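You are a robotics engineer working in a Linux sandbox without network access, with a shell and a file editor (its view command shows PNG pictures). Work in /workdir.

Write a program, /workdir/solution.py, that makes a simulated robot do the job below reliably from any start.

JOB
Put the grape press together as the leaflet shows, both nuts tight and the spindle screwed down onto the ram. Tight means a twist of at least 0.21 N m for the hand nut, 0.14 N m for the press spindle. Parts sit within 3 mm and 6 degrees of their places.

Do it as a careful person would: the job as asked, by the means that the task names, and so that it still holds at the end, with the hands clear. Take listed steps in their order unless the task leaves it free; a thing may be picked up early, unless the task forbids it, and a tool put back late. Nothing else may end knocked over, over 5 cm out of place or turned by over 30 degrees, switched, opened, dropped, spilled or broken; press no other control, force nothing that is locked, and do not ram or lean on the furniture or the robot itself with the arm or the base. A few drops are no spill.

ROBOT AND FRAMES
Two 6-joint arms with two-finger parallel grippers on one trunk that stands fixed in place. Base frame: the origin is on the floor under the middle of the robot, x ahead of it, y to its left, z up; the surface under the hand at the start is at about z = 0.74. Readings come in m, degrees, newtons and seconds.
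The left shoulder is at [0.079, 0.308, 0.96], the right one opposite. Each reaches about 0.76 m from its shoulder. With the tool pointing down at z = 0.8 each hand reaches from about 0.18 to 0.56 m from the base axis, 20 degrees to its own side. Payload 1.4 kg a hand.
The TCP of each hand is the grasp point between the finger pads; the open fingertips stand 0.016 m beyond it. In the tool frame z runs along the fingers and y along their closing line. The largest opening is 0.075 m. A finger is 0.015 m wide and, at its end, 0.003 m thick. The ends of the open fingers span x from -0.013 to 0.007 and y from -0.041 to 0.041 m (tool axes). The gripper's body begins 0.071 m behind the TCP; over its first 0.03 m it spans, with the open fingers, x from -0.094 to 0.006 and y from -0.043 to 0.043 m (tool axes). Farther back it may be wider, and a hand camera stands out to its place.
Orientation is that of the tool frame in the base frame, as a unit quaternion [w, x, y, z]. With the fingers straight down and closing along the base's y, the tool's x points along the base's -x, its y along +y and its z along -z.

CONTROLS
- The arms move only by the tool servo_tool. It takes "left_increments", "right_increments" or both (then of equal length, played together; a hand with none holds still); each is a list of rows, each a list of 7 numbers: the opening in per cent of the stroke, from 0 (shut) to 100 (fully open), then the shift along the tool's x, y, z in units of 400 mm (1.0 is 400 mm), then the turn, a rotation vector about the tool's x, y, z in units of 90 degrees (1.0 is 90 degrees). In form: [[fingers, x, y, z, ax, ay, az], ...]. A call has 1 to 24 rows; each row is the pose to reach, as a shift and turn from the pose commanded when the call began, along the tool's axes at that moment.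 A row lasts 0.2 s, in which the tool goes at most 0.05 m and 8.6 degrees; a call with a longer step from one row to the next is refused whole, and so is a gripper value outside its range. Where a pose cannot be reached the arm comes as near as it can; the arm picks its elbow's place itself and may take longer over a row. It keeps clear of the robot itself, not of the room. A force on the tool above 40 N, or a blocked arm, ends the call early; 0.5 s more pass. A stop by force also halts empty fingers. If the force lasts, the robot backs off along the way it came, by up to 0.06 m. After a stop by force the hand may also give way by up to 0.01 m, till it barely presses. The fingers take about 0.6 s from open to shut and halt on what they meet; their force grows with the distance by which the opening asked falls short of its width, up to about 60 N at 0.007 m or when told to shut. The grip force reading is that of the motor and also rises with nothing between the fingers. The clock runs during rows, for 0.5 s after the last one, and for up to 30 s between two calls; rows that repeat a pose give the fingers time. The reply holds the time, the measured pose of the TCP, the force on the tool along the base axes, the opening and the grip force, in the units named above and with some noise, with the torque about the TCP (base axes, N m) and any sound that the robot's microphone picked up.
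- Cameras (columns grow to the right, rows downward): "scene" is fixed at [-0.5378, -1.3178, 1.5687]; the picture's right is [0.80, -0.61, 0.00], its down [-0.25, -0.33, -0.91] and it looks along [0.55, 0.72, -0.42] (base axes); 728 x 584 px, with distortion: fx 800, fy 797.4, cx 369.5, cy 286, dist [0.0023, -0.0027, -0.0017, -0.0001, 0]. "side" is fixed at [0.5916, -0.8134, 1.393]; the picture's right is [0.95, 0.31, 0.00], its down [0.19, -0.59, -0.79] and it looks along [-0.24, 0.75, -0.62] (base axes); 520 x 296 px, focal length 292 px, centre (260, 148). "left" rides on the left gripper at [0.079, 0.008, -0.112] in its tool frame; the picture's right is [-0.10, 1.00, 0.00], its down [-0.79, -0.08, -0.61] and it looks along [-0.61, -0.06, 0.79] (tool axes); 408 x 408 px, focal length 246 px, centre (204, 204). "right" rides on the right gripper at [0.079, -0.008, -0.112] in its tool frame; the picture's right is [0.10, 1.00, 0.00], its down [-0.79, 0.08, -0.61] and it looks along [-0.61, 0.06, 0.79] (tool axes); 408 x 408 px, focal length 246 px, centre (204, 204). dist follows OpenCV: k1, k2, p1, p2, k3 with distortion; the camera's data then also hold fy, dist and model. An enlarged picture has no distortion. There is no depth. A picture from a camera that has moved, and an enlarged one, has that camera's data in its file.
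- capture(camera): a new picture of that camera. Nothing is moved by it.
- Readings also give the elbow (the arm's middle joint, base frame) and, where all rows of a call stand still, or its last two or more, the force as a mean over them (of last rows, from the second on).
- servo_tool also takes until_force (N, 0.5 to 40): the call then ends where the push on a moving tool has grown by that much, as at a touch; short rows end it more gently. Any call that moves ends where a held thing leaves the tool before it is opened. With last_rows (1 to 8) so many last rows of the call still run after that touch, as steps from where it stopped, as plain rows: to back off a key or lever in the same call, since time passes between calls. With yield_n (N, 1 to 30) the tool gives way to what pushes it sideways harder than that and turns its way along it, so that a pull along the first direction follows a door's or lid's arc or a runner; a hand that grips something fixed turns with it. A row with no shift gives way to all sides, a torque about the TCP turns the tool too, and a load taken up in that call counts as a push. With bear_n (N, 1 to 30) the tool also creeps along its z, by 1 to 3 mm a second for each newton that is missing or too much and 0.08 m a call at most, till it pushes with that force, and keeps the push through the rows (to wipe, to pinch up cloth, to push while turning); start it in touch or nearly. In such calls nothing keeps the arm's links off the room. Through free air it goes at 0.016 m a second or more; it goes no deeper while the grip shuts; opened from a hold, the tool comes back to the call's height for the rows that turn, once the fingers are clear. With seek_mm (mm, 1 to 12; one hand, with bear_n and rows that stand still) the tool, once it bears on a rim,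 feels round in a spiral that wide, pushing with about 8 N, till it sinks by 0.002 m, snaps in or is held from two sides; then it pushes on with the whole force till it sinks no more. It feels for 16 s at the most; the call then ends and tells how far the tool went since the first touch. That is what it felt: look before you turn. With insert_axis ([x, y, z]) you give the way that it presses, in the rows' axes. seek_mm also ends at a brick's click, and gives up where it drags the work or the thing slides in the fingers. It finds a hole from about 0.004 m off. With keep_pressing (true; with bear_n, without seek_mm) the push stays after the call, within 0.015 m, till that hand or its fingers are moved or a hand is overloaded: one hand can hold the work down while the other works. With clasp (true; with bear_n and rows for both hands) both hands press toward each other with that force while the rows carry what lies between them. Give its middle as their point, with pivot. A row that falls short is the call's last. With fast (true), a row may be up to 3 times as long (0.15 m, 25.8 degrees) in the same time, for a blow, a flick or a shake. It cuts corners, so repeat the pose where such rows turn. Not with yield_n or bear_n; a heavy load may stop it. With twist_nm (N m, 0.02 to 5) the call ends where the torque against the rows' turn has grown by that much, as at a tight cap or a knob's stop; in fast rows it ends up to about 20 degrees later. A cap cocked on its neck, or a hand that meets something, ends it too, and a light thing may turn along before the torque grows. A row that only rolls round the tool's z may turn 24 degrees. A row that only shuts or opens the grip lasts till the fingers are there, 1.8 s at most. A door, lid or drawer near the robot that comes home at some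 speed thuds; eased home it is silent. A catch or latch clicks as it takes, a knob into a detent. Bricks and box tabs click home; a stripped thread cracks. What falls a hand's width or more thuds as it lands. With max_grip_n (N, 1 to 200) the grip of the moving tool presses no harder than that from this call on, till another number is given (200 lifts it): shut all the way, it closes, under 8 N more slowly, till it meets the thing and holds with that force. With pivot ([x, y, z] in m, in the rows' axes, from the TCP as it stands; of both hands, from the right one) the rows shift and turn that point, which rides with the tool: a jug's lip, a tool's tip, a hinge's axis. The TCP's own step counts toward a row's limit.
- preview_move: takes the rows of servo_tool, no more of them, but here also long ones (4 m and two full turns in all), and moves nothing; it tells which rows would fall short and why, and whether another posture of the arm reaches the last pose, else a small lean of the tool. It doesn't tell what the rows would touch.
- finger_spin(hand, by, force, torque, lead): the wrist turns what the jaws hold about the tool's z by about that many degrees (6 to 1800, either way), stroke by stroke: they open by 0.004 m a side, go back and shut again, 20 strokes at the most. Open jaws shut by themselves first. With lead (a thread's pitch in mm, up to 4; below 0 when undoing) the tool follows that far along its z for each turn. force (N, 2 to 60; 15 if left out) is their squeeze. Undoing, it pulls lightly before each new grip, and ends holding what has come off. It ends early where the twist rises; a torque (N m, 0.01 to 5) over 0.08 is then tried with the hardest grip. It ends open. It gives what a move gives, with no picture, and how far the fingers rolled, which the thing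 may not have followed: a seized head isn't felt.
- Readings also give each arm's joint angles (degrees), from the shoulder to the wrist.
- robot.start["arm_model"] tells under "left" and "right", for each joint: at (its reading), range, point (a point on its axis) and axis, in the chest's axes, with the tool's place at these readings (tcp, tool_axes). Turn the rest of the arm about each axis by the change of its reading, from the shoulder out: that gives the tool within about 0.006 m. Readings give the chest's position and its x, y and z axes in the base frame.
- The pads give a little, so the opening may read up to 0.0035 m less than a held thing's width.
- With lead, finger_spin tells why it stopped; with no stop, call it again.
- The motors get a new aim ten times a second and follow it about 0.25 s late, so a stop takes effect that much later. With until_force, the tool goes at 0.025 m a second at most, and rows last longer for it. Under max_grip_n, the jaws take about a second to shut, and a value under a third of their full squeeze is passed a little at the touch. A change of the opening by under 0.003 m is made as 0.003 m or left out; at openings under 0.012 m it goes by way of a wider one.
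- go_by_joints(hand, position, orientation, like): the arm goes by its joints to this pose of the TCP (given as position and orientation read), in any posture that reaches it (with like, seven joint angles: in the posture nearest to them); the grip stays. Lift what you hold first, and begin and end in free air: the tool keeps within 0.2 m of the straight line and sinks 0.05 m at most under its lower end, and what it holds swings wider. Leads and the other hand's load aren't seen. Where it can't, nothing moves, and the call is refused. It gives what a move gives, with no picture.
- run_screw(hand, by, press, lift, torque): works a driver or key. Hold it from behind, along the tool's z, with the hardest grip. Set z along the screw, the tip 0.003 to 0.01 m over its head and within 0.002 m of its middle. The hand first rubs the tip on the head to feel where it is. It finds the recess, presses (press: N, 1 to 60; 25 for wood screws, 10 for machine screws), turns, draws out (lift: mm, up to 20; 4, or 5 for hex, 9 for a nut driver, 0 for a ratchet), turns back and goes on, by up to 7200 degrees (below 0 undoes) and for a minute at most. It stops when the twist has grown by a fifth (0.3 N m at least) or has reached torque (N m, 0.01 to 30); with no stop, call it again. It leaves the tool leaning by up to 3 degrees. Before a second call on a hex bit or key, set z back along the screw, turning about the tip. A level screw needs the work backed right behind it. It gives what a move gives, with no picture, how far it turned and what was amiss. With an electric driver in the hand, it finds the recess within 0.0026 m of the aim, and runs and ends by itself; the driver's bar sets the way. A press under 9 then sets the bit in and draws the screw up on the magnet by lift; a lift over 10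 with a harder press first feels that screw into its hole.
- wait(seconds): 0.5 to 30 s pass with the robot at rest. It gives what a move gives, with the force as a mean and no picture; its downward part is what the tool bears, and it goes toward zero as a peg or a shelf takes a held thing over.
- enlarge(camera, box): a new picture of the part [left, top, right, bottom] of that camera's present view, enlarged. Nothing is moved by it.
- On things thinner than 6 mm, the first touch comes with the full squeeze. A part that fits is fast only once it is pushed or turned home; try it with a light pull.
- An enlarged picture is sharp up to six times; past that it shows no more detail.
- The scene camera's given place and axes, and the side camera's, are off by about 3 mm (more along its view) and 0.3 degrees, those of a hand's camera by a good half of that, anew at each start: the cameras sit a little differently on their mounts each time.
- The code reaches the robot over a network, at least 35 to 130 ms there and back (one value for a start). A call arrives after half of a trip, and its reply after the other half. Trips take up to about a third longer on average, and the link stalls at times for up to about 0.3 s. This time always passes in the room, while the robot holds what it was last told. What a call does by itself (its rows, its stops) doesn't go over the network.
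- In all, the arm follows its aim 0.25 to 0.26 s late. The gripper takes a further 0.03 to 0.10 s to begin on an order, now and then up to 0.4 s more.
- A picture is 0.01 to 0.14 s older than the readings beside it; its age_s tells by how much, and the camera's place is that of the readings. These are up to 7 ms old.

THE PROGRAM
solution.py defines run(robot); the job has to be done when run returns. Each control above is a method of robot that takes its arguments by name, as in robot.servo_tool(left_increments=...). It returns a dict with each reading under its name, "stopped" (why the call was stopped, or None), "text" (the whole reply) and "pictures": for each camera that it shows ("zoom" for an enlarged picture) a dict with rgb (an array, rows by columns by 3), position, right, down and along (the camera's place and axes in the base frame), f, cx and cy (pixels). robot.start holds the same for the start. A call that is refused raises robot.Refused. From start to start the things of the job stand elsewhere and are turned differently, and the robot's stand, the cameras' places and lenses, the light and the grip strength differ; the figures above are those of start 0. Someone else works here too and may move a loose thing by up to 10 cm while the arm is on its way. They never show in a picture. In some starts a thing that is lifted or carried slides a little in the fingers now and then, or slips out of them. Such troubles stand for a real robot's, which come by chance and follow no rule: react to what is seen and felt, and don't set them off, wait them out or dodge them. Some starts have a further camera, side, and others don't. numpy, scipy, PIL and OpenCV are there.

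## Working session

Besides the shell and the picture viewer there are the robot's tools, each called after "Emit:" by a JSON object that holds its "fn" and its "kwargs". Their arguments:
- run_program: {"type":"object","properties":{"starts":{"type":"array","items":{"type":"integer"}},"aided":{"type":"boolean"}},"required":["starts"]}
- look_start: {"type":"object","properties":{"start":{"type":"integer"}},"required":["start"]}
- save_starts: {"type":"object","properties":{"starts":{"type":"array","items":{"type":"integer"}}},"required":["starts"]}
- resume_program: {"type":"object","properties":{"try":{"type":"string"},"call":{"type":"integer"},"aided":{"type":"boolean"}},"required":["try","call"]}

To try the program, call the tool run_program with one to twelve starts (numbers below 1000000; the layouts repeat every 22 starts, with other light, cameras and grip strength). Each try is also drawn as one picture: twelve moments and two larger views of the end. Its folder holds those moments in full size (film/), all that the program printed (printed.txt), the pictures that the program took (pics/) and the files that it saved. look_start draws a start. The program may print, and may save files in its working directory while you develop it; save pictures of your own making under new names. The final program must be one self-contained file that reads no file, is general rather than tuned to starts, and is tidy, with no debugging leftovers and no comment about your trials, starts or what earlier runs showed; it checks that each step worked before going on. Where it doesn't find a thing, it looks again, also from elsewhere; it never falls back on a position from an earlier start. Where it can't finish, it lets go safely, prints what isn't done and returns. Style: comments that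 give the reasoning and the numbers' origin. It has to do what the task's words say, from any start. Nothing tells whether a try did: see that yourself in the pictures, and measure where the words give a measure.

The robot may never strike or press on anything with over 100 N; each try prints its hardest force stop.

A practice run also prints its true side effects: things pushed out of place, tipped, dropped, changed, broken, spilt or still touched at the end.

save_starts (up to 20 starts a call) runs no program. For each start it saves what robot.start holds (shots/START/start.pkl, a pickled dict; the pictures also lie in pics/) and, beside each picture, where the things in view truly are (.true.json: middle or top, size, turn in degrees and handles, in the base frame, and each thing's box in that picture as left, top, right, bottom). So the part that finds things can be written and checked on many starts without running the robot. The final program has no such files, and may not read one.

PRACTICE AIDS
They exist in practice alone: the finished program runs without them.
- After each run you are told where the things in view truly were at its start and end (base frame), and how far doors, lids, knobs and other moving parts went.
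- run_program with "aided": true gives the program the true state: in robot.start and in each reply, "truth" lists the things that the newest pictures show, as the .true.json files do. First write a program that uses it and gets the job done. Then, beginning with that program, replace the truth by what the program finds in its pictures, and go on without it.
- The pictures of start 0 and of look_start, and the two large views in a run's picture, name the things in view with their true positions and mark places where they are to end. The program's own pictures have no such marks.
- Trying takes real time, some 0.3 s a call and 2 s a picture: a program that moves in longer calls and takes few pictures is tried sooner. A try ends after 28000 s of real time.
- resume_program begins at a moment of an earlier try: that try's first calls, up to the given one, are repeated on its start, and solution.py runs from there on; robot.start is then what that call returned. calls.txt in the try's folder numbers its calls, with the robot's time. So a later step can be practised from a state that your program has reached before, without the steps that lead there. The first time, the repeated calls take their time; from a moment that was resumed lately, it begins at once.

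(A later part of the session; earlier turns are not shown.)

```bash
cd /workdir; cat src/h_plan.py
```

```text
# ---------------------------------------------------------------------------
# Planning: which hand takes a part how, where it changes grip, and how the arm gets there
# ---------------------------------------------------------------------------
ROOM = 20 * MM          # kept on the way; the arm strays by up to half as much from its path
GAP = 12 * MM           # how much wider than a part the fingers open
REACH_IN = 32 * MM      # from this far back the fingers go in straight
REGRIP = 2.5            # the cost of setting a part down and taking it up again


class Surroundings:
    """All that an arm has to keep clear of, leaving out the things in `but`."""

    def __init__(self, world, hand, but=()):
        self.hand = hand
        self.solids = [world.trunk] + [(thing.shape, thing.pose) for thing in world.known(but) if not thing.held]
        other = next(h for h in world.hands if h is not hand)
        self.other = [balls[FINGERS:] for balls in other.arm.balls(other.q, other.arm.opening)]

    def balls(self, q, opening):
        """The arm's balls; those of body and links, which were measured more coarsely, are made larger."""
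        centres, radii = self.hand.arm.balls(q, opening)
        return centres, radii + np.where(np.arange(len(radii)) < FINGERS, 0, radii / 5)

    @staticmethod
    def distance(centres, radii, solids):
        """The least distance of each set of balls from the solids, up to a little over ROOM."""
        least = np.full(centres.shape[:-1], 1.5 * ROOM)
        radii = np.broadcast_to(radii, least.shape)
        for shape, pose in solids:
            local = apply(inv(pose), centres)
            near = np.maximum(shape.bounds[0] - local, local - shape.bounds[1]).max(axis=-1) < radii + least
            least[near] = np.minimum(least[near], shape.distance(local[near]) - radii[near])
        return least.min(axis=-1)

    def clearance(self, q, opening, held=None):
        """How far the arm and what it holds are from everything else, for a stack of postures."""
        centres, radii = self.balls(q, opening)
        apart = (lengths(centres[:, FINGERS:, None] - self.other[0]) - self.other[1]).min(axis=-1) - radii[FINGERS:]
        if held:
            T = self.hand.arm.tool(q) @ held.local
            centres = np.concatenate([centres, held.shape.skin @ T[:, :3, :3].swapaxes(1, 2) + T[:, None, :3, 3]], axis=1)
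            radii = np.r_[radii, np.zeros(len(held.shape.skin))]
        return np.minimum.reduce([self.distance(centres, radii, self.solids), apart.min(axis=-1),
                                  (centres[..., 2] - radii).min(axis=-1) - TABLE])

    def opening(self, tool, width):
        """The opening that gives the fingers the most room on their way in to a pose."""
        q = self.hand.arm.joints(np.array([tool @ shift(0, 0, -back) for back in np.linspace(0, REACH_IN, 5)]))
        openings = np.minimum(width + GAP * np.array([0.7, 1, 1.3, 1.6, 2]), STROKE)
        rooms = [self.distance(*(part[..., :FINGERS, :] if part.ndim > 1 else part[:FINGERS] for part in self.balls(q, opening)),
                               self.solids).min() - opening / 20 for opening in openings]
        return openings[np.argmax(rooms)]

    def exposure(self, points):
        """What it would cost to lose a part there: more from higher up, over other things, and toward the trunk."""
        crowd = sum(np.exp(-(lengths((points - apply(pose, shape.middle))[..., :2]) / (0.7 * shape.radius + 0.03)) ** 2)
                    for shape, pose in self.solids[1:])
        return (points[..., 2] - TABLE) / 0.1 + crowd + 3 * ramp(points[..., 0], 0.24, 0.17)

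    def detours(self, ends):
        """Postures round the way between two others: with the arm drawn back, and with the tool higher or aside."""
        arm, between = self.hand.arm, np.linspace(*ends, 5)
        raised = [q + np.array([0, -back, fold, back - fold - tip, 0, 0]) * DEG
                  for q in between[::2] for back in (6, 14, 28, 45) for fold in (-12, 5, 25) for tip in (0, 20)]
        tools = arm.tool(between)
        low, high = sorted(tools[[0, -1], 2, 3])
        asides = [0 * X] + [(0.12 if heading % 90 else 0.07) * radial(heading) for heading in range(0, 360, 45)]
        aside = arm.joints(np.array([shift(*way + Z * (height - T[2, 3])) @ T for T in tools for way in asides
                                     for height in (low + 0.015, (low + high) / 2 + 0.03, high + 0.015, high + 0.08)]))
        return np.vstack([np.clip(raised, LOWEST + 3 * DEG, HIGHEST - 3 * DEG), aside[slack(aside) > 5 * DEG]])

    def path(self, goal, opening, held=None):
        """Postures to go through from the present one to the goal. Parts are carried low and over the bare table."""
        arm, ends = self.hand.arm, np.array([self.hand.q, goal])
        nodes = np.vstack([ends, self.detours(ends)])
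        tight, places = self.clearance(ends, opening, held), arm.tool(ends)[:, :3, 3]

        def clear(q, room):
            # Next to its ends the way may be as narrow as they are.
            away = lengths(arm.tool(q)[:, None, :3, 3] - places)
            return self.clearance(q, opening, held) > np.minimum(room, (tight - 1.5 * MM + 0.15 * away).min(axis=1))

        for room in (ROOM, ROOM / 2):
            free = nodes[clear(nodes, room)]
            costs = lengths((free[:, None] - free) * [1, 1, 1, 0.6, 0.5, 0.3]) + 0.2
            if held:
                middles = (arm.tool(free) @ held.local)[:, :3] @ np.r_[held.shape.middle, 1]
                legs = middles - middles[:, None]
                costs += 1.2 * lengths(legs) * sum(self.exposure(middles[:, None] + share * legs) for share in (0.125, 0.375, 0.625, 0.875))
            tried = set()
            while len(tried) < 800:
                total, before = shortest_path(costs, indices=0, return_predecessors=True)
                if total[1] == np.inf:
                    break
                way = [1]
                while way[0]:
                    way.insert(0, before[way[0]])
                legs = [leg for leg in zip(way, way[1:]) if leg not in tried]
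                if not legs:
                    return list(free[way[1:]])
                i, j = legs[0]
                tried.add((i, j))
                if not clear(np.linspace(free[i], free[j], 3 + int(norm(free[j] - free[i]) / (2.5 * DEG))), room).all():
                    costs[i, j] = costs[j, i] = np.inf
        raise Trouble(f"the {arm.side} arm finds no clear way")


class Planner:
    def __init__(self, world):
        self.world = world

    def rate(self, hand, thing, place, grips, roughly=False, spare=1.0, planned=()):
        """The cost of each grip on the thing at a place, for each of its equal turns; inf where it won't do.

        `roughly` asks only whether the arm reaches; `spare` scales the margins asked for; `planned` are
        places to count as filled.
        """
        tools = place.pose @ thing.kind.turns @ np.array([grip.pose for grip in grips])[:, None]
        # The pads are to lie beside the part, not over and under it.
        askew = np.abs(tools[..., 2, 1])
        costs = np.where(askew < 0.6, 4 * askew + [[grip.cost] for grip in grips], np.inf)
        fit = np.nonzero(costs < np.inf)
        # The empty hand comes and goes along its fingers, the part along the place's way.
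        poses = [tools[fit] @ shift(0, 0, -back) for back in ((0,) if roughly else (0, 0.4 * REACH_IN, REACH_IN))]
        poses += [shift(*stop) @ tools[fit] for stop in place.way[:1 if roughly else None]]
        q = hand.arm.joints(np.stack(poses, axis=1))
        loose = slack(q - hand.offset).min(axis=1)
        # A stretched arm is softer, and a wrist bent far sideways follows less well.
        stretch = ramp(q[:, 0, 2], 75 * DEG, LOWEST[2]) + (q[:, 0, 4] / HIGHEST[4]) ** 2
        own = np.where(loose > spare * 2.5 * DEG, stretch + 2 * ramp(loose, 14 * DEG, 2.5 * DEG) ** 2, np.inf)
        if not roughly:
            around = Surroundings(self.world, hand, [thing])
            around.solids += [(other.kind.shape, other.pose) for other in planned]
            widths = np.array([grip.width for grip in grips])[fit[0]]
            for width in set(widths):
                some = (widths == width) & (own < np.inf)
                centres, radii = around.balls(q[some], width + GAP)
                room = around.distance(centres, radii, around.solids).min(axis=1, initial=1)
                # The open fingers also have to get past the part itself, which looks the same at every turn.
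                itself = around.distance(centres[:, :3], radii, [(thing.shape, place.pose)]).min(axis=1, initial=1)
                # A lean that is a little off takes the camera and the body much farther off than the fingers.
                table = (centres[:, 0, :, 2] - radii - 6 * MM * (np.arange(len(radii)) >= FINGERS)).min(axis=1, initial=1) - TABLE
                own[some] += np.where(np.minimum.reduce([room, itself, table]) > (spare - 0.5) * 3 * MM,
                                      3 * ramp(room, 14 * MM, 0) ** 2 + 2 * ramp(itself, 4.5 * MM, 1.5 * MM), np.inf)
            if place.owner:
                landmarks = apply(place.owner.root.pose, place.owner.root.shape.skin[:60])
                own += 2 * ramp(self.world.cameras[hand].shows(shift(*place.way[-1]) @ tools[fit], landmarks), 0.15, 0)
        if place.guided and thing.kind is SPINDLE:
            # From above, its knob hides its tip.
            eyes = (inv(place.pose) @ tools[fit] @ self.world.cameras[hand].local)[:, :3, 3]
            own += 5 * ramp(unit(eyes)[:, 2], math.cos(29 * DEG), math.cos(17 * DEG))
        costs[fit] += own
        return costs

    def spare_places(self, thing):
        """Where the thing can be set down between grips: in its holder, or on the table amid the things' places."""
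        kind, others = thing.kind, self.world.known([thing])
        places = [rack for rack in self.world.racks
                  if rack.kind is kind and rack.owner.known and self.world.sitter(rack) in (None, thing)]
        points = np.vstack(self.world.trodden + [apply(other.pose, other.shape.skin) for other in self.world.known() if not other.held])
        table = cv2.convexHull(points[points[:, 2] < TABLE + 0.03, :2].astype(np.float32))
        cells = np.array([(x, y, 0) for x in np.arange(0.22, 0.66, 0.035) for y in np.arange(-0.45, 0.75, 0.035)
                          if cv2.pointPolygonTest(table, (float(x), float(y)), True) > 0.6 * kind.shape.radius])
        solids = [(other.shape, other.pose) for other in others]
        for rest, wobble in zip(kind.rests + kind.falls, kind.wobbles):
            for pose in kind.lying(30, [rest]):
                room = Surroundings.distance(apply(pose, kind.shape.skin[:60]) + cells[:, None], 0, solids)
                places += [Socket(None, kind, shift(*cell) @ pose, wobble=wobble) for cell in cells[room > ROOM]]
        if thing.held and not thing.home.owner and Surroundings.distance(apply(thing.home.pose, kind.shape.skin), 0, solids) > 0:
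            places.append(thing.home)
        return places

    def haven(self, thing):
        """The nearest spare place in which the hand can set down what it holds, else the one that it came from."""
        places = sorted(self.spare_places(thing), key=lambda place: norm(gap(thing.pose, place.pose)[:3]) + place.wobble)
        return next((place for place in places if self.rate(thing.parent, thing, place, [thing.grip], spare=0.4).min() < np.inf),
                    thing.home)

    def takes(self, thing, shunned, spare):
        """For each hand and grip: the cost of taking the thing where it is, and the Grip to go in with."""
        place, grips, found = thing.place, thing.kind.grips, []
        for hand in self.world.hands:
            found += zip(self.rate(hand, thing, place, grips, spare=spare).min(axis=1), grips)
        if min(cost for cost, _ in found) > 4:
            for k, (hand, grip) in enumerate(itertools.product(self.world.hands, grips)):
                costs = self.rate(hand, thing, place, grip.makeshifts, spare=0.6 * spare).min(axis=1) + 1
                if costs.min() < found[k][0]:
                    found[k] = costs.min(), grip.makeshifts[costs.argmin()]
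        return [(cost + 4 * shunned.count((hand, grip.square)), grip)
                for (cost, grip), hand in zip(found, np.repeat(self.world.hands, len(grips)))]

    def route(self, thing, goal, shunned=(), spare=1.0):
        """The first leg of the best way to the goal: the hand, its Grip, the place to go to, and the whole cost.

        Each pair in `shunned` is a hand and a Grip that have failed on this thing.
        """
        kind, hands = thing.kind, self.world.hands
        holds = list(itertools.product(hands, kind.grips))
        if thing.held:
            first = [(np.inf, None)] * len(holds) + [(0, thing.grip)]
            holds.append((thing.parent, thing.grip))
        else:
            first = self.takes(thing, list(shunned), spare)

        def row(place, roughly):
            costs = [self.rate(hand, thing, place, kind.grips, roughly, spare).min(axis=1) for hand in hands]
            if thing.held:
                # A part that is in the hand already is worth narrower margins.
                costs.append(self.rate(thing.parent, thing, place, [holds[-1][1]], roughly, 0.4 * spare).min(axis=1))
            return np.concatenate(costs) + (place is not goal) * (REGRIP + place.wobble) / 2

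        taking = np.array([cost for cost, _ in first])
        places, costs = [goal], row(goal, False)[None]
        if (taking + costs[0]).min() > taking.min() + costs[0].min() + REGRIP or np.isinf(taking + costs[0]).all():
            places += self.spare_places(thing)
            costs = np.array([costs[0]] + [row(place, True) for place in places[1:]])
        # Places are checked for room only once the best way leads through them.
        checked = np.arange(len(places)) == 0
        while True:
            onward, steps = np.where(np.arange(len(places)) == 0, 0, np.inf), []
            for _ in range(3):
                totals = costs + onward[:, None]
                by_hold = totals.min(axis=0)
                steps.append((totals.argmin(axis=0), (costs + by_hold).argmin(axis=1)))
                onward[1:] = (costs + by_hold).min(axis=1)[1:]
            hold, total = (taking + by_hold).argmin(), (taking + by_hold).min()
            if total == np.inf:
                raise Trouble(f"no hand gets the {kind.name} to its place")
            way = [steps[-1][0][hold]]
            for next_place, next_hold in steps[-2::-1]:
                way.append(next_place[next_hold[way[-1]]] if way[-1] else 0)
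            if checked[way].all():
                return holds[hold][0], first[hold][1], places[way[0]], total
            for k in way:
                if not checked[k]:
                    costs[k], checked[k] = row(places[k], False), True
            # The longer the search, the more an unchecked place has to promise.
            costs[~checked] += 0.01

    def strokes(self, thing, thread):
        """The hand, the Grip and the turns to go through, clockwise, that screw a knob down in few and easy strokes."""
        kind, options = thing.kind, []
        wide = [Grip(grip.pose, min(grip.width + GAP, STROKE - GAP), grip.cost) for grip in kind.grips
                if grip.width > 0.03 and grip.pose[2, 2] < -0.3]
        ends = [Socket(None, kind, kind.stance(pose), [(0, 0, 0)]) for pose in (thing.pose, thread.pose)]
        for hand in self.world.hands:
            costs = np.maximum(*[self.rate(hand, thing, place, wide) for place in ends])
            for (grip, row), first, count in itertools.product(zip(wide, costs), range(len(kind.turns)), range(3, 14)):
                run = first - np.arange(count)
                options.append((row[run].mean() + 12 / (count - 1), hand, grip, run * math.tau / len(kind.turns)))
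        cost, *best = min(options, key=lambda option: option[0])
        if cost == np.inf:
            raise Trouble(f"no hand can turn the {kind.name}")
        return best
```

```bash
cd /workdir; cat src/i_work.py
```

```text
# ---------------------------------------------------------------------------
# What a hand can do
# ---------------------------------------------------------------------------
FULL_GRIP = 200         # as max_grip_n, no limit
WRIST_FRICTION = 0.08   # N m; the most that the twist reads while a knob turns freely
CREEP = 3.6 * MM        # a step in tight spots
# How the tool has to stand for a spot to be in the middle of the picture's free part: the spot's distance
# from the shoulder, the tool's distance, its height and its lean. The tallest thing's top is at 1.0 m.
VANTAGE = np.array([[0.15, 0.18, 1.0, -8], [0.2, 0.2, 1.0, -3], [0.37, 0.29, 1.02, 10], [0.555, 0.38, 1.05, 22],
                    [0.67, 0.47, 1.05, 25]])
PARKED = 62, 0.2, 1.03, 10


class Worker:
    def __init__(self, world, planner, hand):
        self.world, self.planner, self.hand, self.arm = world, planner, hand, hand.arm
        self.parked = False
        self.gripped = 0        # the opening with which the part in the hand was taken

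    @property
    def held(self):
        return next((thing for thing in self.world.known() if thing.parent is self.hand), None)

    # --- moving

    def joints(self, poses):
        """What the joints read when the tool truly is at these poses."""
        q = self.arm.joints(np.array(poses)) - self.hand.offset
        if slack(q).min() < -2 * DEG:
            raise Trouble(f"the {self.arm.side} arm doesn't reach")
        self.parked = False
        return q

    def slide(self, T, step=10 * MM):
        """Takes the tool straight to a pose, by `step` a row. It strays by a few mm."""
        way = gap(self.hand.pose, T)
        count = math.ceil(max(norm(way[:3]), 0.15 * norm(way[3:]), 1e-6) / step)
        self.arm.follow(self.joints([nudged(self.hand.pose, way * (k + 1) / count) for k in range(count)]))

    def creep(self, T, way):
        """Takes the tool from `way` off a pose to that pose, in steps that each correct the last.

        Returns how far it is left behind. The arm is soft, so if something is in the way the tool just
        lags, pushing with about a newton for every 3 mm; what is then learnt of its friction is void.
        """
        learnt, lag = (self.arm.band.copy(), self.arm.band_doubt.copy()), 0
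        for share in np.linspace(1, 0, math.ceil(norm(way) / CREEP) + 1)[1:]:
            self.arm.step(self.joints(shift(*way * share) @ T))
            lag = gap(T, self.hand.pose)[:3] @ unit(way)
            if lag > share * norm(way) + 1.6 * CREEP:
                break
        self.arm.band, self.arm.band_doubt = learnt
        return lag

    def settle(self, T, within, tip=(0, 0, 0)):
        self.arm.settle(self.joints(T), within, tip)

    def travel(self, q):
        held, self.parked = self.held, False
        for via in Surroundings(self.world, self.hand).path(q, max(self.arm.opening, self.arm.width), held):
            self.arm.follow([via - self.hand.offset], 0.7 if held else 1.0)

    def roomy(self, T, thing=None):
        """The nearest pose over T, straight up or up toward the shoulder, with room to come and go and the thing in sight."""
        inward = unit((self.arm.base - T[:3, 3]) * (X + Y))
        around, best = Surroundings(self.world, self.hand), []
        for way in (Z, Z + 0.5 * inward, Z + 1.5 * inward):
            rises = np.arange(0, 0.12, 0.008) / norm(way)
            poses = np.array([shift(*way * rise) @ T for rise in rises])
            q = self.arm.joints(poses)
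            room = around.clearance(q, max(self.arm.opening, self.arm.width), self.held)
            reached = slack(q - self.hand.offset) > min(2 * DEG, slack(q[0] - self.hand.offset) - DEG)
            passable = np.minimum.accumulate(reached & (room > min(room[0], 5 * MM) - 1.5 * MM))
            merit = np.minimum(room, ROOM) - 0.05 * rises * norm(way) ** 2
            merit += [ROOM * (not thing or self.world.in_sight(self.hand, pose, thing)) for pose in poses]
            best += zip(merit[passable], poses[passable])
        return max(best, key=lambda entry: entry[0])[1]

    def rise(self):
        T = self.roomy(self.hand.pose)
        if norm(gap(self.hand.pose, T)) > 4 * MM:
            self.slide(T)

    def retreat(self):
        """Gets the hand out of wherever a step has failed, and checks that it still holds its part."""
        self.arm.relax()
        if self.held:
            self.arm.fingers(0)
            if self.arm.opening < self.gripped / 2:
                self.world.lose(self.held)
                self.arm.carry(0)
        elif self.arm.width == 0:
            self.arm.fingers(self.arm.opening + GAP)
        if not self.held and Surroundings(self.world, self.hand).clearance(self.hand.q[None], self.arm.opening)[0] < ROOM / 2:
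            self.slide(self.hand.pose @ shift(0, 0, -REACH_IN), 7 * MM)
        self.rise()

    def posture(self, heading, distance, height, lean):
        yaw = self.arm.sign * heading * DEG
        place = self.arm.base[:2] + distance * radial(yaw / DEG)[:2]
        return self.arm.joints(placed(*place, height, yaw) @ turn(Y * (180 - lean) * DEG))

    def park(self):
        if not self.parked:
            self.rise()
            self.travel(self.posture(*PARKED))
            self.parked = True

    # --- looking

    def scout(self, spot):
        """Looks at a spot on the table for the things that are missing."""
        x, y, _ = spot - self.arm.base
        heading = np.clip(self.arm.sign * math.atan2(y, x) / DEG, -65, 110)
        if not self.held:
            self.arm.width = 10 * MM
        self.rise()
        self.travel(self.posture(heading, *(np.interp(math.hypot(x, y), VANTAGE[:, 0], row) for row in VANTAGE.T[1:])))
        self.world.look(self.hand)
        self.world.search(self.hand)

    def glance(self, thing, place=None, margin=0.012):
        """Measures a thing closely, and with it what it is to be put on. True if the thing was seen."""
        points = apply(thing.pose, thing.shape.skin)
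        base = [other for other in self.world.known([thing]) if place and place.owner and other.root is place.owner.root]
        if place and place.guided:
            points = np.vstack([points, points - Z * 0.02])
        return thing in self.world.look(self.hand, base + [thing], np.vstack([points + margin, points - margin]))

    def study(self, thing, place=None):
        """A glance that has to show where the thing is."""
        world = self.world
        seen = self.glance(thing, place)
        for swing in (12, 35):
            if not seen and thing.held:
                # It may have slid, or swung about the line between the pads.
                world.belief.loosen(thing, along_own(thing.pose, spread((4, 1, 4), (3, swing, 3)), self.hand.pose))
                seen = self.glance(thing, place, 0.025)
        if not seen:
            if thing.known and not thing.held:
                world.lose(thing)
            raise Trouble(f"the {thing.kind.name} isn't seen where it should be")
        # Its place may be out of the picture, as long as other things there tell where it is.
        if place and place.owner and not (place.owner.known and world.doubt(thing, place.owner) < 4 * MM):
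            raise Trouble(f"the {place.owner.kind.name} isn't seen where it should be")

    # --- taking and putting

    def best_turn(self, thing, place, grip):
        costs = self.planner.rate(self.hand, thing, place, [grip], spare=0.15)[0]
        if costs.min() == np.inf:
            raise Trouble(f"no room for the hand at the {thing.kind.name}")
        return thing.kind.turns[costs.argmin()]

    def reach_for(self, thing, grip, spin):
        """Brings the open fingers round a thing. `spin` is the one of its equal turns to take it by."""
        def target(back):
            return thing.place.pose @ spin @ grip.pose @ shift(0, 0, -back)

        planned, known = target(0), self.world.known()
        self.arm.width = Surroundings(self.world, self.hand).opening(planned, grip.width)
        self.travel(self.arm.joints(self.roomy(target(REACH_IN), thing)))
        self.study(thing)
        if len(self.world.known()) < len(known) or norm(gap(planned, target(0)) * [1, 1, 1, 0.1, 0.1, 0.1]) > 20 * MM:
            raise Trouble("something has been moved")
        if Surroundings(self.world, self.hand, [thing]).clearance(self.arm.joints(target(0)[None]), self.arm.width) < -2 * MM:
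            raise Trouble(f"no room for the hand at the {thing.kind.name}")
        self.slide(target(REACH_IN))
        self.settle(target(REACH_IN), 1.5 * MM)
        # Where the thing is hidden from here, the things that hide it tell where it is.
        (self.study if self.world.in_sight(self.hand, self.hand.pose, thing) else self.glance)(thing)
        self.settle(target(REACH_IN), 2 * MM)
        self.slide(target(0), 5 * MM)
        self.settle(target(0), 1.2 * MM)

    def pick(self, thing, grip):
        place = thing.place
        spin = self.best_turn(thing, place, grip)
        self.reach_for(thing, grip, spin)
        self.arm.fingers(0, max_grip_n=FULL_GRIP)
        if abs(self.arm.opening - grip.square.width + 1.5 * MM) > 5 * MM:
            self.let_go(grip.width)
            raise Trouble(f"the fingers didn't shut on the {thing.kind.name} as they should")
        self.world.grasp(self.hand, thing, grip.square)
        self.gripped = self.arm.opening
        start = self.hand.pose
        for stop in place.way[::-1] if place.owner and not place.guided else place.way[:1]:
            self.slide(shift(*stop) @ start, 8 * MM)
        self.rise()
        self.glance(thing)

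    def let_go(self, width):
        """Opens the fingers and draws them back."""
        self.arm.carry(0)
        self.arm.relax()
        self.arm.fingers(width + GAP)
        self.slide(self.hand.pose @ shift(0, 0, -REACH_IN), 7 * MM)

    def put(self, thing, place):
        spin = self.best_turn(thing, place, thing.grip)

        def target(stop):
            return shift(*stop) @ place.pose @ spin @ thing.grip.pose

        def line_up(stop, within):
            for _ in range(4):
                self.study(thing, place)
                off = gap(self.hand.pose @ inv(thing.grip.pose), shift(*stop) @ place.pose @ spin)
                if max(norm(off[:2]), abs(off[2]) / 2, thing.shape.radius * abs(off[5]), 0.04 * norm(off[3:])) < within:
                    break
                self.settle(target(stop), 0.8 * within, thing.local[:3, 3])
                # Over a short way the readings are as good as another look.
                if norm(off[:3]) < 3 * within:
                    break

        def go_in(aside):
            last = None
            for stop, within in zip(place.way, place.stops[:, 2]):
                stop = stop + aside
                if last is None or norm(last - stop) > 15 * MM:
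                    self.slide(target(stop), 8 * MM)
                    self.settle(target(stop), within, thing.local[:3, 3])
                elif self.creep(target(stop), last - stop) > CREEP:
                    return False
                line_up(stop, within)
                last = stop
            # Whatever a part could catch on is over 10 mm high, but for the spindle's hole, which is 8 mm deep.
            return self.lower(target(aside), last - aside, (4 if thing.kind is SPINDLE else 6) * MM)

        self.travel(self.arm.joints(self.roomy(target(place.way[0]))))
        self.study(thing, place)
        # What the pictures say may be off, most of all along the line of sight, so later tries aim a little aside.
        sight = unit(gap(self.world.cameras[self.hand].pose, place.pose)[:3] * (X + Y))
        asides = np.array([(0, 0), (0, 0), (1.5, 0), (-1.5, 0), (0, 1.2), (0, -1.2), (3, 0), (-3, 0)]) * MM
        for aside in asides @ [sight, np.cross(Z, sight)] if place.guided else np.zeros((3, 3)):
            if go_in(aside):
                break
            self.slide(shift(0, 0, 8 * MM) @ self.hand.pose, 4 * MM)
        else:
            self.slide(target(place.way[0]), 8 * MM)
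            raise Trouble(f"the {thing.kind.name} doesn't go down into its place")
        width = thing.grip.width
        self.world.release(thing, place)
        self.let_go(width)
        self.study(thing, place)
        self.world.bed(thing, place)
        self.rise()

    def lower(self, T, way, short):
        """Lowers a part from `way` over its seat until it stands on it. False if it is held up over `short` above."""
        height = norm(way)
        if height > 25 * MM:
            if self.creep(shift(*way - Z * 3 * CREEP) @ T, Z * 3 * CREEP) > 1.3 * CREEP:
                return False
            # From here on the rod leads it.
            for height in np.linspace(height - 3 * CREEP, 5 * MM, 2 + int(height / 0.05))[1:]:
                self.slide(shift(*unit(way) * height) @ T, 6 * MM)
                if gap(T, self.hand.pose)[2] > height + 10 * MM:
                    return False
        # Pushed farther than this, the soft wrist would slide the part aside.
        beyond = 1 * MM
        return self.creep(shift(0, 0, -beyond) @ T, unit(way) * (height + beyond)) < beyond + short

    def tug(self, pan, grip):
        """Draws the pan a little toward the shoulder by one of its rods."""
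        self.reach_for(pan, grip, UPRIGHT)
        self.clutch(pan, FULL_GRIP)
        start, way = self.hand.pose, unit((self.arm.base - self.hand.pose[:3, 3]) * (X + Y))
        # The pan slides at some 10 N, by which time the soft arm's command is 30 mm ahead.
        for _ in range(12):
            self.arm.send([shift(*way * step * MM) @ self.arm.command for step in (3, 6, 6)])
            drawn = gap(start, self.hand.pose)[:3] * (X + Y)
            if norm(drawn) > 25 * MM:
                break
        # A plate of this size, pulled at a rod, swings about a point half as far beyond its middle.
        lever = (start[:3, 3] - pan.pose[:3, 3]) * (X + Y) * 1.5
        swing = np.cross(lever, drawn) / (lever @ lever)
        pan.local = shift(*drawn) @ turn(swing, start[:3, 3]) @ pan.local
        self.world.belief.loosen(pan, pan.play(5, 4))
        self.let_go(grip.width)
        self.study(pan)
        self.rise()

    def clutch(self, thing, force):
        """Shuts the fingers on a thing that stays where it is."""
        self.arm.fingers(0, max_grip_n=force)
        if abs(self.arm.opening - thing.kind.grips[0].width) > 4 * MM:
            raise Trouble(f"the fingers didn't shut on the {thing.kind.name} as they should")

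    # --- screwing

    def screw(self, thing, thread, grip, angles):
        """Turns a knob down its thread in strokes through `angles`, until it is tight."""
        def poses(angles):
            top, left = thing.place.pose, max(0, thread.miss(thing)[2])
            sunk = np.clip(thread.pitch * (angles[0] - angles) / math.tau, 0, left)
            axis = placed(*thread.pose[:2, 3], top[2, 3], yaw_of(top))
            return [axis @ placed(0, 0, -down, angle) @ grip.pose for down, angle in zip(sunk, angles)]

        def stiff(path):
            # The pads' friction is about 1, so they slip at half as much again as the twist that is asked for.
            self.clutch(thing, max(6, 1.5 * thread.torque / thing.kind.grips[0].width))
            return self.arm.follow(self.joints(path[1:]), twist_nm=0.3) or self.arm.torque[2] > 1.5 * WRIST_FRICTION

        def tight(path):
            # A grip of several times that doesn't creep, so at rest the reading tells the twist, to within the wrist's friction.
            self.clutch(thing, 6.7 * thread.torque / thing.kind.grips[0].width)
            for T in path[1:]:
                self.arm.follow(self.joints([T]))
                if self.arm.torque[2] > 1.6 * thread.torque + WRIST_FRICTION:
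                    return True
            return False

        self.reach_for(thing, grip, turn(Z * angles[0]))
        turns = max(0, thread.miss(thing)[2]) / thread.pitch
        down = False
        for stroke in range(int(1.5 * turns * math.tau / (angles[0] - angles[-1])) + 6):
            run = angles[0] - np.arange(0, 40, 2.5) * DEG if down else angles
            path = poses(run)
            thread.tight, down = (tight(path), False) if down else (False, stiff(path))
            reached = np.argmin([norm(gap(T, self.hand.pose)[3:]) for T in path])
            thing.local = thing.local @ placed(0, 0, gap(path[0], path[reached])[2], run[reached] - run[0])
            self.world.belief.loosen(thing, spread((0.1, 0.1, 0.3 * thread.pitch / MM), (0.1, 0.1, 20)))
            thread.start.local = shift(0, 0, thread.miss(thing)[2]) @ thread.local
            if thread.tight:
                break
            self.arm.relax()
            self.arm.fingers(grip.width + GAP)
            self.arm.follow(self.joints(poses(run[reached::-1])))
            if stroke % 3 == 2 and self.glance(thing, thread):
                down |= thread.miss(thing)[2] < 0.2 * MM
            self.settle(poses(angles)[0], (1.2 if down else 2.5) * MM)
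        self.let_go(grip.width)
        self.glance(thing, thread)
        self.rise()
        thread.tight = thread.tight and thread.miss(thing)[2] < 3 * MM
        if not thread.tight:
            raise Trouble(f"the {thing.kind.name} doesn't get tight on its seat")
```

```bash
cd /workdir; cat src/j_job.py src/e_kinds.py
```

```text
# ---------------------------------------------------------------------------
# The job
# ---------------------------------------------------------------------------
BAR_SEAT = FLOOR + TUBE_LENGTH
NUT_SEAT = BAR_SEAT + BAR_HEIGHT
RAM_TOP = FLOOR + DISH_FLOOR + RAM_HEIGHT
NUT_START, SPINDLE_START = 155, 139     # how far they slide down before their threads catch
TRIES = 10


class EyePair(Socket):
    """A staple's place follows the two eyes as they truly stand."""

    def __init__(self, pan, halves, side):
        super().__init__(pan, STAPLE, shift(0, side * EYE_Y * MM, (FLOOR + EYE_TOP - LEG) * MM), over(LEG), True)
        self.halves = halves

    @property
    def pose(self):
        if any(half.parent is not self.owner for half in self.halves):
            return super().pose
        both = np.array([(EYE_X, y, EYE_TOP - LEG) for y in (-EYE_Y, EYE_Y)]) * MM
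        eyes = np.vstack([apply(inv(self.owner.pose) @ half.pose, both) for half in self.halves])
        first, second = sorted(eyes[np.argsort(lengths(eyes - self.local[:3, 3]))[:2]].tolist())
        (x, y, _), (dx, dy, _) = np.add(first, second) / 2, np.subtract(second, first)
        return self.owner.pose @ placed(x, y, self.local[2, 3], math.atan2(dy, dx))


class Thread(Socket):
    """Where a knob is when it is tight. `start` is the place that it is screwed down from."""

    def __init__(self, owner, kind, x, tight, caught, top, pitch, torque):
        super().__init__(owner, kind, shift(x * MM, 0, tight * MM), guided=True)
        self.start = Socket(owner, kind, shift(x * MM, 0, caught * MM), over(top - caught), True)
        self.pitch, self.torque, self.tight = pitch * MM, torque, False


def leaflet_steps(world):
    """The places in the press, in the leaflet's order. Those of one step may be filled in any order."""
    pan, bar, sides = world.one(PAN), world.one(BAR), (-1, 1)

    def on_pan(kind, x, z, stops, guided=False, yaw=0):
        return Socket(pan, kind, placed(x * MM, 0, z * MM, yaw), stops, guided)

    # A half has 2 to 3 mm of room between the dish (17 mm high) and the pan's ring (11.6 mm). It comes
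    # down a little to the outside, clear of the dish and the other half, and moves in over the ring.
    sideways = (12, 95, 4), (12, 27, 2), (12, 14.5, 2), (0, 14.5, 1), (0, 2, 0.9)
    return [[on_pan(DISH, 0, FLOOR, [(0, 25, 4), (0, 11, 2.5), (0, 2, 0.8)])],
            [on_pan(HALF, 0, FLOOR, sideways, yaw=yaw) for yaw in (0, math.pi)],
            [EyePair(pan, world.all(HALF), side) for side in sides],
            [on_pan(RAM, 0, FLOOR + DISH_FLOOR, [(0, 92, 2.5), (0, 26, 2), (0, 16.5, 1.3), (0, 2, 0.9)])],
            [on_pan(TUBE, side * ROD_X, FLOOR, over(ROD_TOP - FLOOR), True) for side in sides],
            [on_pan(BAR, 0, BAR_SEAT, over(ROD_TOP - BAR_SEAT), True)],
            [Thread(pan, NUT, side * ROD_X, NUT_SEAT, NUT_START, ROD_TOP, 1.25, 0.21) for side in sides],
            [Thread(bar, SPINDLE, 0, RAM_TOP - BAR_SEAT, SPINDLE_START - BAR_SEAT, BAR_HEIGHT, 3, 0.14)]]


# Where to look for things: headings outward from each shoulder (degrees) and distances. The second round fills the gaps.
LOOKOUTS = ([(-25, 0.25), (-60, 0.33), (-45, 0.55), (-8, 0.55), (30, 0.5), (25, 0.28)],
            [(70, 0.25), (110, 0.25), (68, 0.52), (12, 0.67), (10, 0.4), (-28, 0.67), (-30, 0.4), (-62, 0.5), (-45, 0.15), (0, 0.15)])


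class Job:
    def __init__(self, robot):
        self.world = World(robot)
        self.planner = Planner(self.world)
        self.workers = {hand: Worker(self.world, self.planner, hand) for hand in self.world.hands}
        self.steps = leaflet_steps(self.world)
        self.shunned = {thing: [] for thing in self.world.things}
        self.puts = collections.Counter()
        self.pan_spots = []
        self.steps_done = 0

    def worker(self, hand):
        """The hand's Worker, once the other arm is out of its way."""
        for other in self.workers.values():
            if other.hand is not hand:
                other.park()
        return self.workers[hand]

    def survey(self, kinds):
        """Looks at one spot after another until all things of these kinds are found. Leads come first."""
        world, visited = self.world, []
        spots = [(hand, hand.arm.base + distance * radial(hand.arm.sign * heading))
                 for lookouts in LOOKOUTS for hand in world.hands for heading, distance in lookouts]
        if world.leads:
            spots.sort(key=lambda entry: min(norm((entry[1] - lead)[:2]) for lead in world.leads))
        while spots and not all(thing.known for kind in kinds for thing in world.all(kind)):
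            while world.leads:
                lead = world.leads.pop()
                if len(visited) < 40 and all(norm((lead - spot)[:2]) > 0.07 for spot in visited):
                    spots.insert(0, (min(world.hands, key=lambda hand: norm(lead - hand.arm.base)), lead))
            hand, spot = spots.pop(0)
            world.thorough |= len(visited) >= 2 * len(LOOKOUTS[0])
            visited.append(spot)
            self.worker(hand).scout(spot)
        world.leads.clear()

    def seated(self, goal):
        """Whether a part sits in the place, with a margin to the 3 mm allowed that narrows with each try."""
        thing = self.world.sitter(goal)
        if not thing:
            return False
        miss = goal.miss(thing)
        aside = (adjoint(shift(*-thing.shape.middle * (X + Y))) @ miss)[:2]
        allowed = (2 + 0.5 * max(self.puts[goal] - 1, 0) + 2 * goal.guided) * MM
        return (max(norm(aside), abs(miss[5]) * thing.shape.radius * (not goal.guided)) < allowed
                and miss[2] < 5 * MM and norm(miss[3:5]) < (5 + 3 * goal.guided) * DEG)

    def fill(self, goal):
        """Brings a part to its place in the press."""
        if goal not in self.world.sockets:
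            self.world.sockets.append(goal)
        for _ in range(14):
            if self.seated(goal):
                return
            sitter = self.world.sitter(goal)
            loose = [thing for thing in self.world.all(goal.kind) if thing.known and thing.root is not goal.owner.root]
            routes = []
            for spare in (1, 0.5):
                for thing in [sitter] if sitter else [thing for thing in loose if thing.held] or loose:
                    with contextlib.suppress(Trouble):
                        routes.append((*self.planner.route(thing, goal, self.shunned[thing], spare), thing))
                if routes:
                    break
            else:
                raise Trouble(f"no {goal.kind.name} can be brought to its place")
            hand, grip, place, _, thing = min(routes, key=lambda route: route[3])
            worker = self.worker(hand)
            if thing.held:
                worker.put(thing, place)
                self.puts[place] += 1
            else:
                self.shunned[thing].append((hand, grip.square))
                worker.pick(thing, grip)
                self.shunned[thing].pop()
        raise Trouble(f"the {goal.kind.name} doesn't stay in its place")

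    def bring_near(self):
        """Flat-sided parts don't let the tool lean for reach. Where it would be lacking, the pan is drawn nearer."""
        world, pan = self.world, self.world.one(PAN)
        places = [goal for step in self.steps[:-2] for goal in step]
        # A tug takes the rod 25 mm along, so the pan ends within 45 mm and 20 degrees of where it stood.
        while len(self.pan_spots) < 2 and all(norm(pan.pose[:3, 3] - spot) < 18 * MM for spot in self.pan_spots):
            # Within easy reach, no place costs over 3.
            hard = [goal.pose[:3, 3] for k, goal in enumerate(places) if goal.kind in (STAPLE, BAR) and all(
                self.planner.rate(hand, world.one(goal.kind), goal, goal.kind.grips, planned=places[:k]).min() > 3.5
                for hand in world.hands)]
            hand = hard and min(world.hands, key=lambda hand: norm(hand.arm.base - hard[0]))
            if not hard or norm((hand.arm.base - hard[0])[:2]) < 0.4:
                return
            side = apply(inv(pan.pose), hand.arm.base)[0]
            near_rod = [grip for grip in PAN.grips if grip.pose[0, 3] * side > 0]
            self.pan_spots.append(pan.pose[:3, 3])
            self.worker(hand).tug(pan, near_rod[self.planner.rate(hand, pan, pan.place, near_rod).argmin()])

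    def done(self, goal):
        return goal.tight if isinstance(goal, Thread) else self.seated(goal)

    def complete(self, goal):
        self.survey([PAN, goal.kind])
        if goal.kind is DISH and not any(worker.held for worker in self.workers.values()):
            self.bring_near()
        if not isinstance(goal, Thread):
            return self.fill(goal)
        self.fill(goal.start)
        thing = self.world.sitter(goal.start)
        hand, grip, angles = self.planner.strokes(thing, goal)
        self.worker(hand).screw(thing, goal, grip, angles)

    def persist(self, action, *arguments, tries=TRIES):
        """Tries an action until it works. Returns what went wrong last if it never does."""
        reason = None
        for _ in range(tries):
            try:
                for worker in self.workers.values():
                    if reason and not worker.parked:
                        worker.retreat()
                return action(*arguments)
            except (Trouble, self.world.robot.Refused) as trouble:
                reason = str(trouble)
        return reason

    def clear_hands(self):
        """Sets down what a hand still holds, and parks both arms."""
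        for hand, worker in self.workers.items():
            if worker.held:
                self.worker(hand).put(worker.held, self.planner.haven(worker.held))
        for worker in self.workers.values():
            worker.park()

    def assemble(self):
        """Returns why it had to stop, or None."""
        self.persist(self.clear_hands)
        self.persist(self.survey, KINDS, tries=3)
        for step in self.steps[self.steps_done:]:
            if not self.world.one(PAN).known and (self.persist(self.survey, [PAN]) or not self.world.one(PAN).known):
                return "the pan isn't found"
            # The farther place comes first, so that no part is in the arm's way; then both are checked again.
            for goal in 2 * sorted(step, key=lambda goal: -apply(goal.pose, goal.kind.shape.middle)[0]):
                reason = not self.done(goal) and self.persist(self.complete, goal)
                if reason:
                    return reason
            self.steps_done += 1
        return None


def run(robot):
    job = Job(robot)
    reason = job.assemble()
    job.persist(job.clear_hands, tries=3)
    if reason:
        print(f"Not done: {', '.join(step[0].kind.name for step in job.steps[job.steps_done:])}, because {reason}.")
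    else:
        print("The press is put together, with the nuts and the spindle tight.")


# ---------------------------------------------------------------------------
# The kinds of things: how they lie on the table, and where the fingers can take them
# ---------------------------------------------------------------------------
TABLE = 0.74
UPRIGHT = np.eye(4)
LEANS = range(-50, 71, 10)
LEVEL = [side * lean for side in (-1, 1) for lean in range(50, 141, 15)]     # for a round part that lies on its side


def tipped(axis, degrees, height):
    """A way to lie: tipped about an axis, with the origin that many mm over the table."""
    return shift(0, 0, height * MM) @ turn(axis * degrees * DEG)


class Grip:
    """A pose of the tool in a part's frame, with the part's width there."""

    def __init__(self, pose, width, cost=0.0, square=None):
        self.pose, self.width, self.cost, self.square = pose, width, cost, square or self

    @cached_property
    def makeshifts(self):
        """The same grip a little askew or shallower, for tight spots. Shutting the fingers squares the part up."""
        grips = []
        for tip, cant, twist, back in itertools.product((0, 5), (0, -12, 12, -22, 22), (0, -15, 15, -30, 30), (0, 3)):
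            askew = turn(Z * twist * DEG) @ turn(np.array([cant, -tip, 0]) * DEG, Z * 8 * MM)
            back += abs(cant) * DEG * self.width / MM / 3
            grips.append(Grip(self.pose @ askew @ shift(0, 0, -back * MM), self.width + (abs(cant) + abs(twist) / 2) / 8 * MM,
                              self.cost + (abs(cant) + abs(twist)) / 8 + back / 4, self))
        return grips


def grips(point, yaw, leans, depth, width, cost=0.0):
    """Grips with the pads on either side of `point` (mm), which lies `depth` beyond the TCP.

    The tool leans about its closing line, which gains reach. Leaning backward costs more: it puts the
    fingers between the camera and the part's lower end.
    """
    return [Grip(placed(*np.array(point) * MM, yaw * DEG) @ turn(Y * (180 - lean) * DEG) @ shift(0, 0, -depth * MM),
                 width * MM, cost + min(abs(lean), 90) * (0.01 if lean > 0 else 0.04)) for lean in leans]


class Kind:
    """`period` is the turn about its z (degrees) after which it looks the same; 0 for a smooth round thing.

    `rests` are the ways it usually lies, `falls` those after a fall. It may be set down in the first few of
    them, at the costs given in `wobbles`.
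    `mass` (kg) is reckoned from how far it makes the arm sag.
    """

    def __init__(self, name, shape, count, period, mass=0.0, rests=(UPRIGHT,), falls=(), grips=(), wobbles=(0,)):
        self.name, self.shape, self.count, self.period, self.mass = name, shape, count, period, mass
        self.rests, self.falls, self.grips, self.wobbles = list(rests), list(falls), grips, wobbles
        self.round = period < 90
        self.turns = spins(2, np.arange(0, 360, 15 if self.round else period) * DEG)    # all as good as each other
        self.stuff = int(np.bincount(shape.stuff, TELLING[shape.stuff]).argmax())

    def lying(self, step, rests):
        """Its poses on the table, `step` degrees apart, each with its middle over the origin."""
        poses = []
        for rest in rests:
            standing = abs(rest[2, 2]) > 0.99
            yaws = np.arange(0, max(self.period, 1) if standing else 360, step)
            rolls = (0, self.period / 2) if self.round and self.period and not standing else (0,)
            for yaw, roll in itertools.product(yaws, rolls):
                pose = turn(Z * yaw * DEG) @ rest @ turn(Z * roll * DEG)
                poses.append(shift(*-apply(pose, self.shape.middle)[:2], TABLE) @ pose)
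        return poses

    @cached_property
    def tumbles(self):
        """Its poses at any slant, some 22 degrees apart, each with its middle at the origin."""
        poses = []
        for tilt in np.linspace(0, math.pi, 9):
            for yaw in np.linspace(0, math.tau, max(1, round(16 * math.sin(tilt))), endpoint=False):
                rolls = [0] if self.round else np.arange(0, self.period, 22.5) * DEG
                poses += [turn(Z * yaw) @ turn(Y * tilt) @ turn(Z * roll) @ shift(*-self.shape.middle) for roll in rolls]
        return poses

    def stance(self, pose):
        """The pose with a round thing's roll taken out, so that its y lies level."""
        if not self.round:
            return pose
        axis, T = pose[:3, 2], pose.copy()
        T[:3, 1] = unit(np.cross(axis, X) if abs(axis[2]) > 0.9 else np.cross(Z, axis))
        T[:3, 0] = np.cross(T[:3, 1], axis)
        return T


# The grips keep the fingertips 3 mm or more over what the part stands on, at any lean.
PAN = Kind("pan", pan_shape(), 1, 360,
           grips=[g for x in (-ROD_X, ROD_X) for yaw in range(0, 360, 20) for g in grips((x, 0, 65), yaw, (50, 60), 0, 10)])
LEAFLET = Kind("leaflet", leaflet_shape(), 1, 360, rests=[tipped(X, 60, 5)])
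HOLDER = Kind("parts holder", holder_shape(), 1, 360)
TUBE_STAND = Kind("spacer holder", tube_stand_shape(), 1, 180)
DISH = Kind("strainer dish", dish_shape(), 1, 0, 0.06,
            grips=[g for y in (-53.5, 53.5) for g in grips((0, y, 13), 0, LEANS[4:], 10, 3)])
SIEVE = sieve_shape()
HALF = Kind("basket half", half_shape(), 2, 360, 0.17, falls=[tipped(Y, 90, 66.3), tipped(Y, -90, -1.4)],
            grips=[g for stave in range(-60, 61, 20) for side in (-90, 90)
                   for g in grips(61.7 * radial(stave) + Z * 75, stave + side, LEANS[4:], 4, 8, abs(stave) / 60)]
            + [g for y in (-71, 71) for yaw in (0, 180) for g in grips((EYE_X, y, 72), yaw, LEANS[6:], 6, 29, 4)])
STAPLE = Kind("staple", staple_shape(), 2, 180, 0.03, [UPRIGHT, tipped(X, 90, 6)], wobbles=(7, 0.5),
              grips=grips((0, 0, 31.5), 90, range(-30, 31, 10), 9.5, 32) + grips((0, 0, 34), 0, LEANS, 10, 12, 0.5)
              + [g for side in (-1, 1) for g in grips((0, -2.5 * side, 31.5), 90, side * np.arange(40, 131, 10), 11, 32)]
              + grips((0, 0, 37.7), 0, LEANS[5:], 10, 12, 1.5))
RAM = Kind("ram", ram_shape(), 1, 0, 0.12, falls=[tipped(Y, 111, 50.8)], wobbles=(0, 1),
           grips=grips((0, 0, 88), 0, LEANS, 4, 30) + grips((0, 0, 85), 0, LEVEL, 6, 30, 2))
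TUBE = Kind("spacer tube", tube_shape(), 2, 0, 0.05, falls=[tipped(Y, 90, 9.5)], wobbles=(1, 2),
            grips=grips((0, 0, 100), 0, LEANS, 4, 19) + grips((0, 0, 80), 0, LEANS, 4, 19, 0.7)
            + grips((0, 0, 85), 0, LEVEL, 10, 19, 2))
BAR = Kind("crossbar", bar_shape(), 1, 180, 0.2,
           grips=[g for x in (0, -20, 20, -40, 40, -60, 60) for g in grips((x, 0, 15), 0, LEANS[1:10], 5, 30, abs(x) / 15)])
NUT = Kind("nut", nut_shape(), 2, 45, 0.02, falls=[tipped(Y, 90, 16), tipped(X, 180, NUT_HEIGHT)], wobbles=(0, 3),
           grips=grips((0, 0, 11.5), 0, LEANS, 10, 31) + grips((0, 0, 9), 0, [*LEVEL, -170, -150, 150, 170], 11, 31, 2))
SPINDLE = Kind("spindle", spindle_shape(), 1, 60, 0.07, [tipped(Y, 73, 5), tipped(X, 180, SPINDLE_LENGTH), UPRIGHT],
               wobbles=(0, 3, 12), grips=grips((0, 0, 74.5), 0, range(-110, 131, 10), 6, 48)
               + [g for z in (25, 42) for side in (-1, 1) for g in grips((0, 0, z), 0, side * np.arange(50, 141, 10), 10, 11, 1)])
# Large things first: once they are known, their pieces can't be taken for small ones.
KINDS = PAN, LEAFLET, HALF, RAM, BAR, HOLDER, DISH, TUBE_STAND, TUBE, SPINDLE, NUT, STAPLE
```

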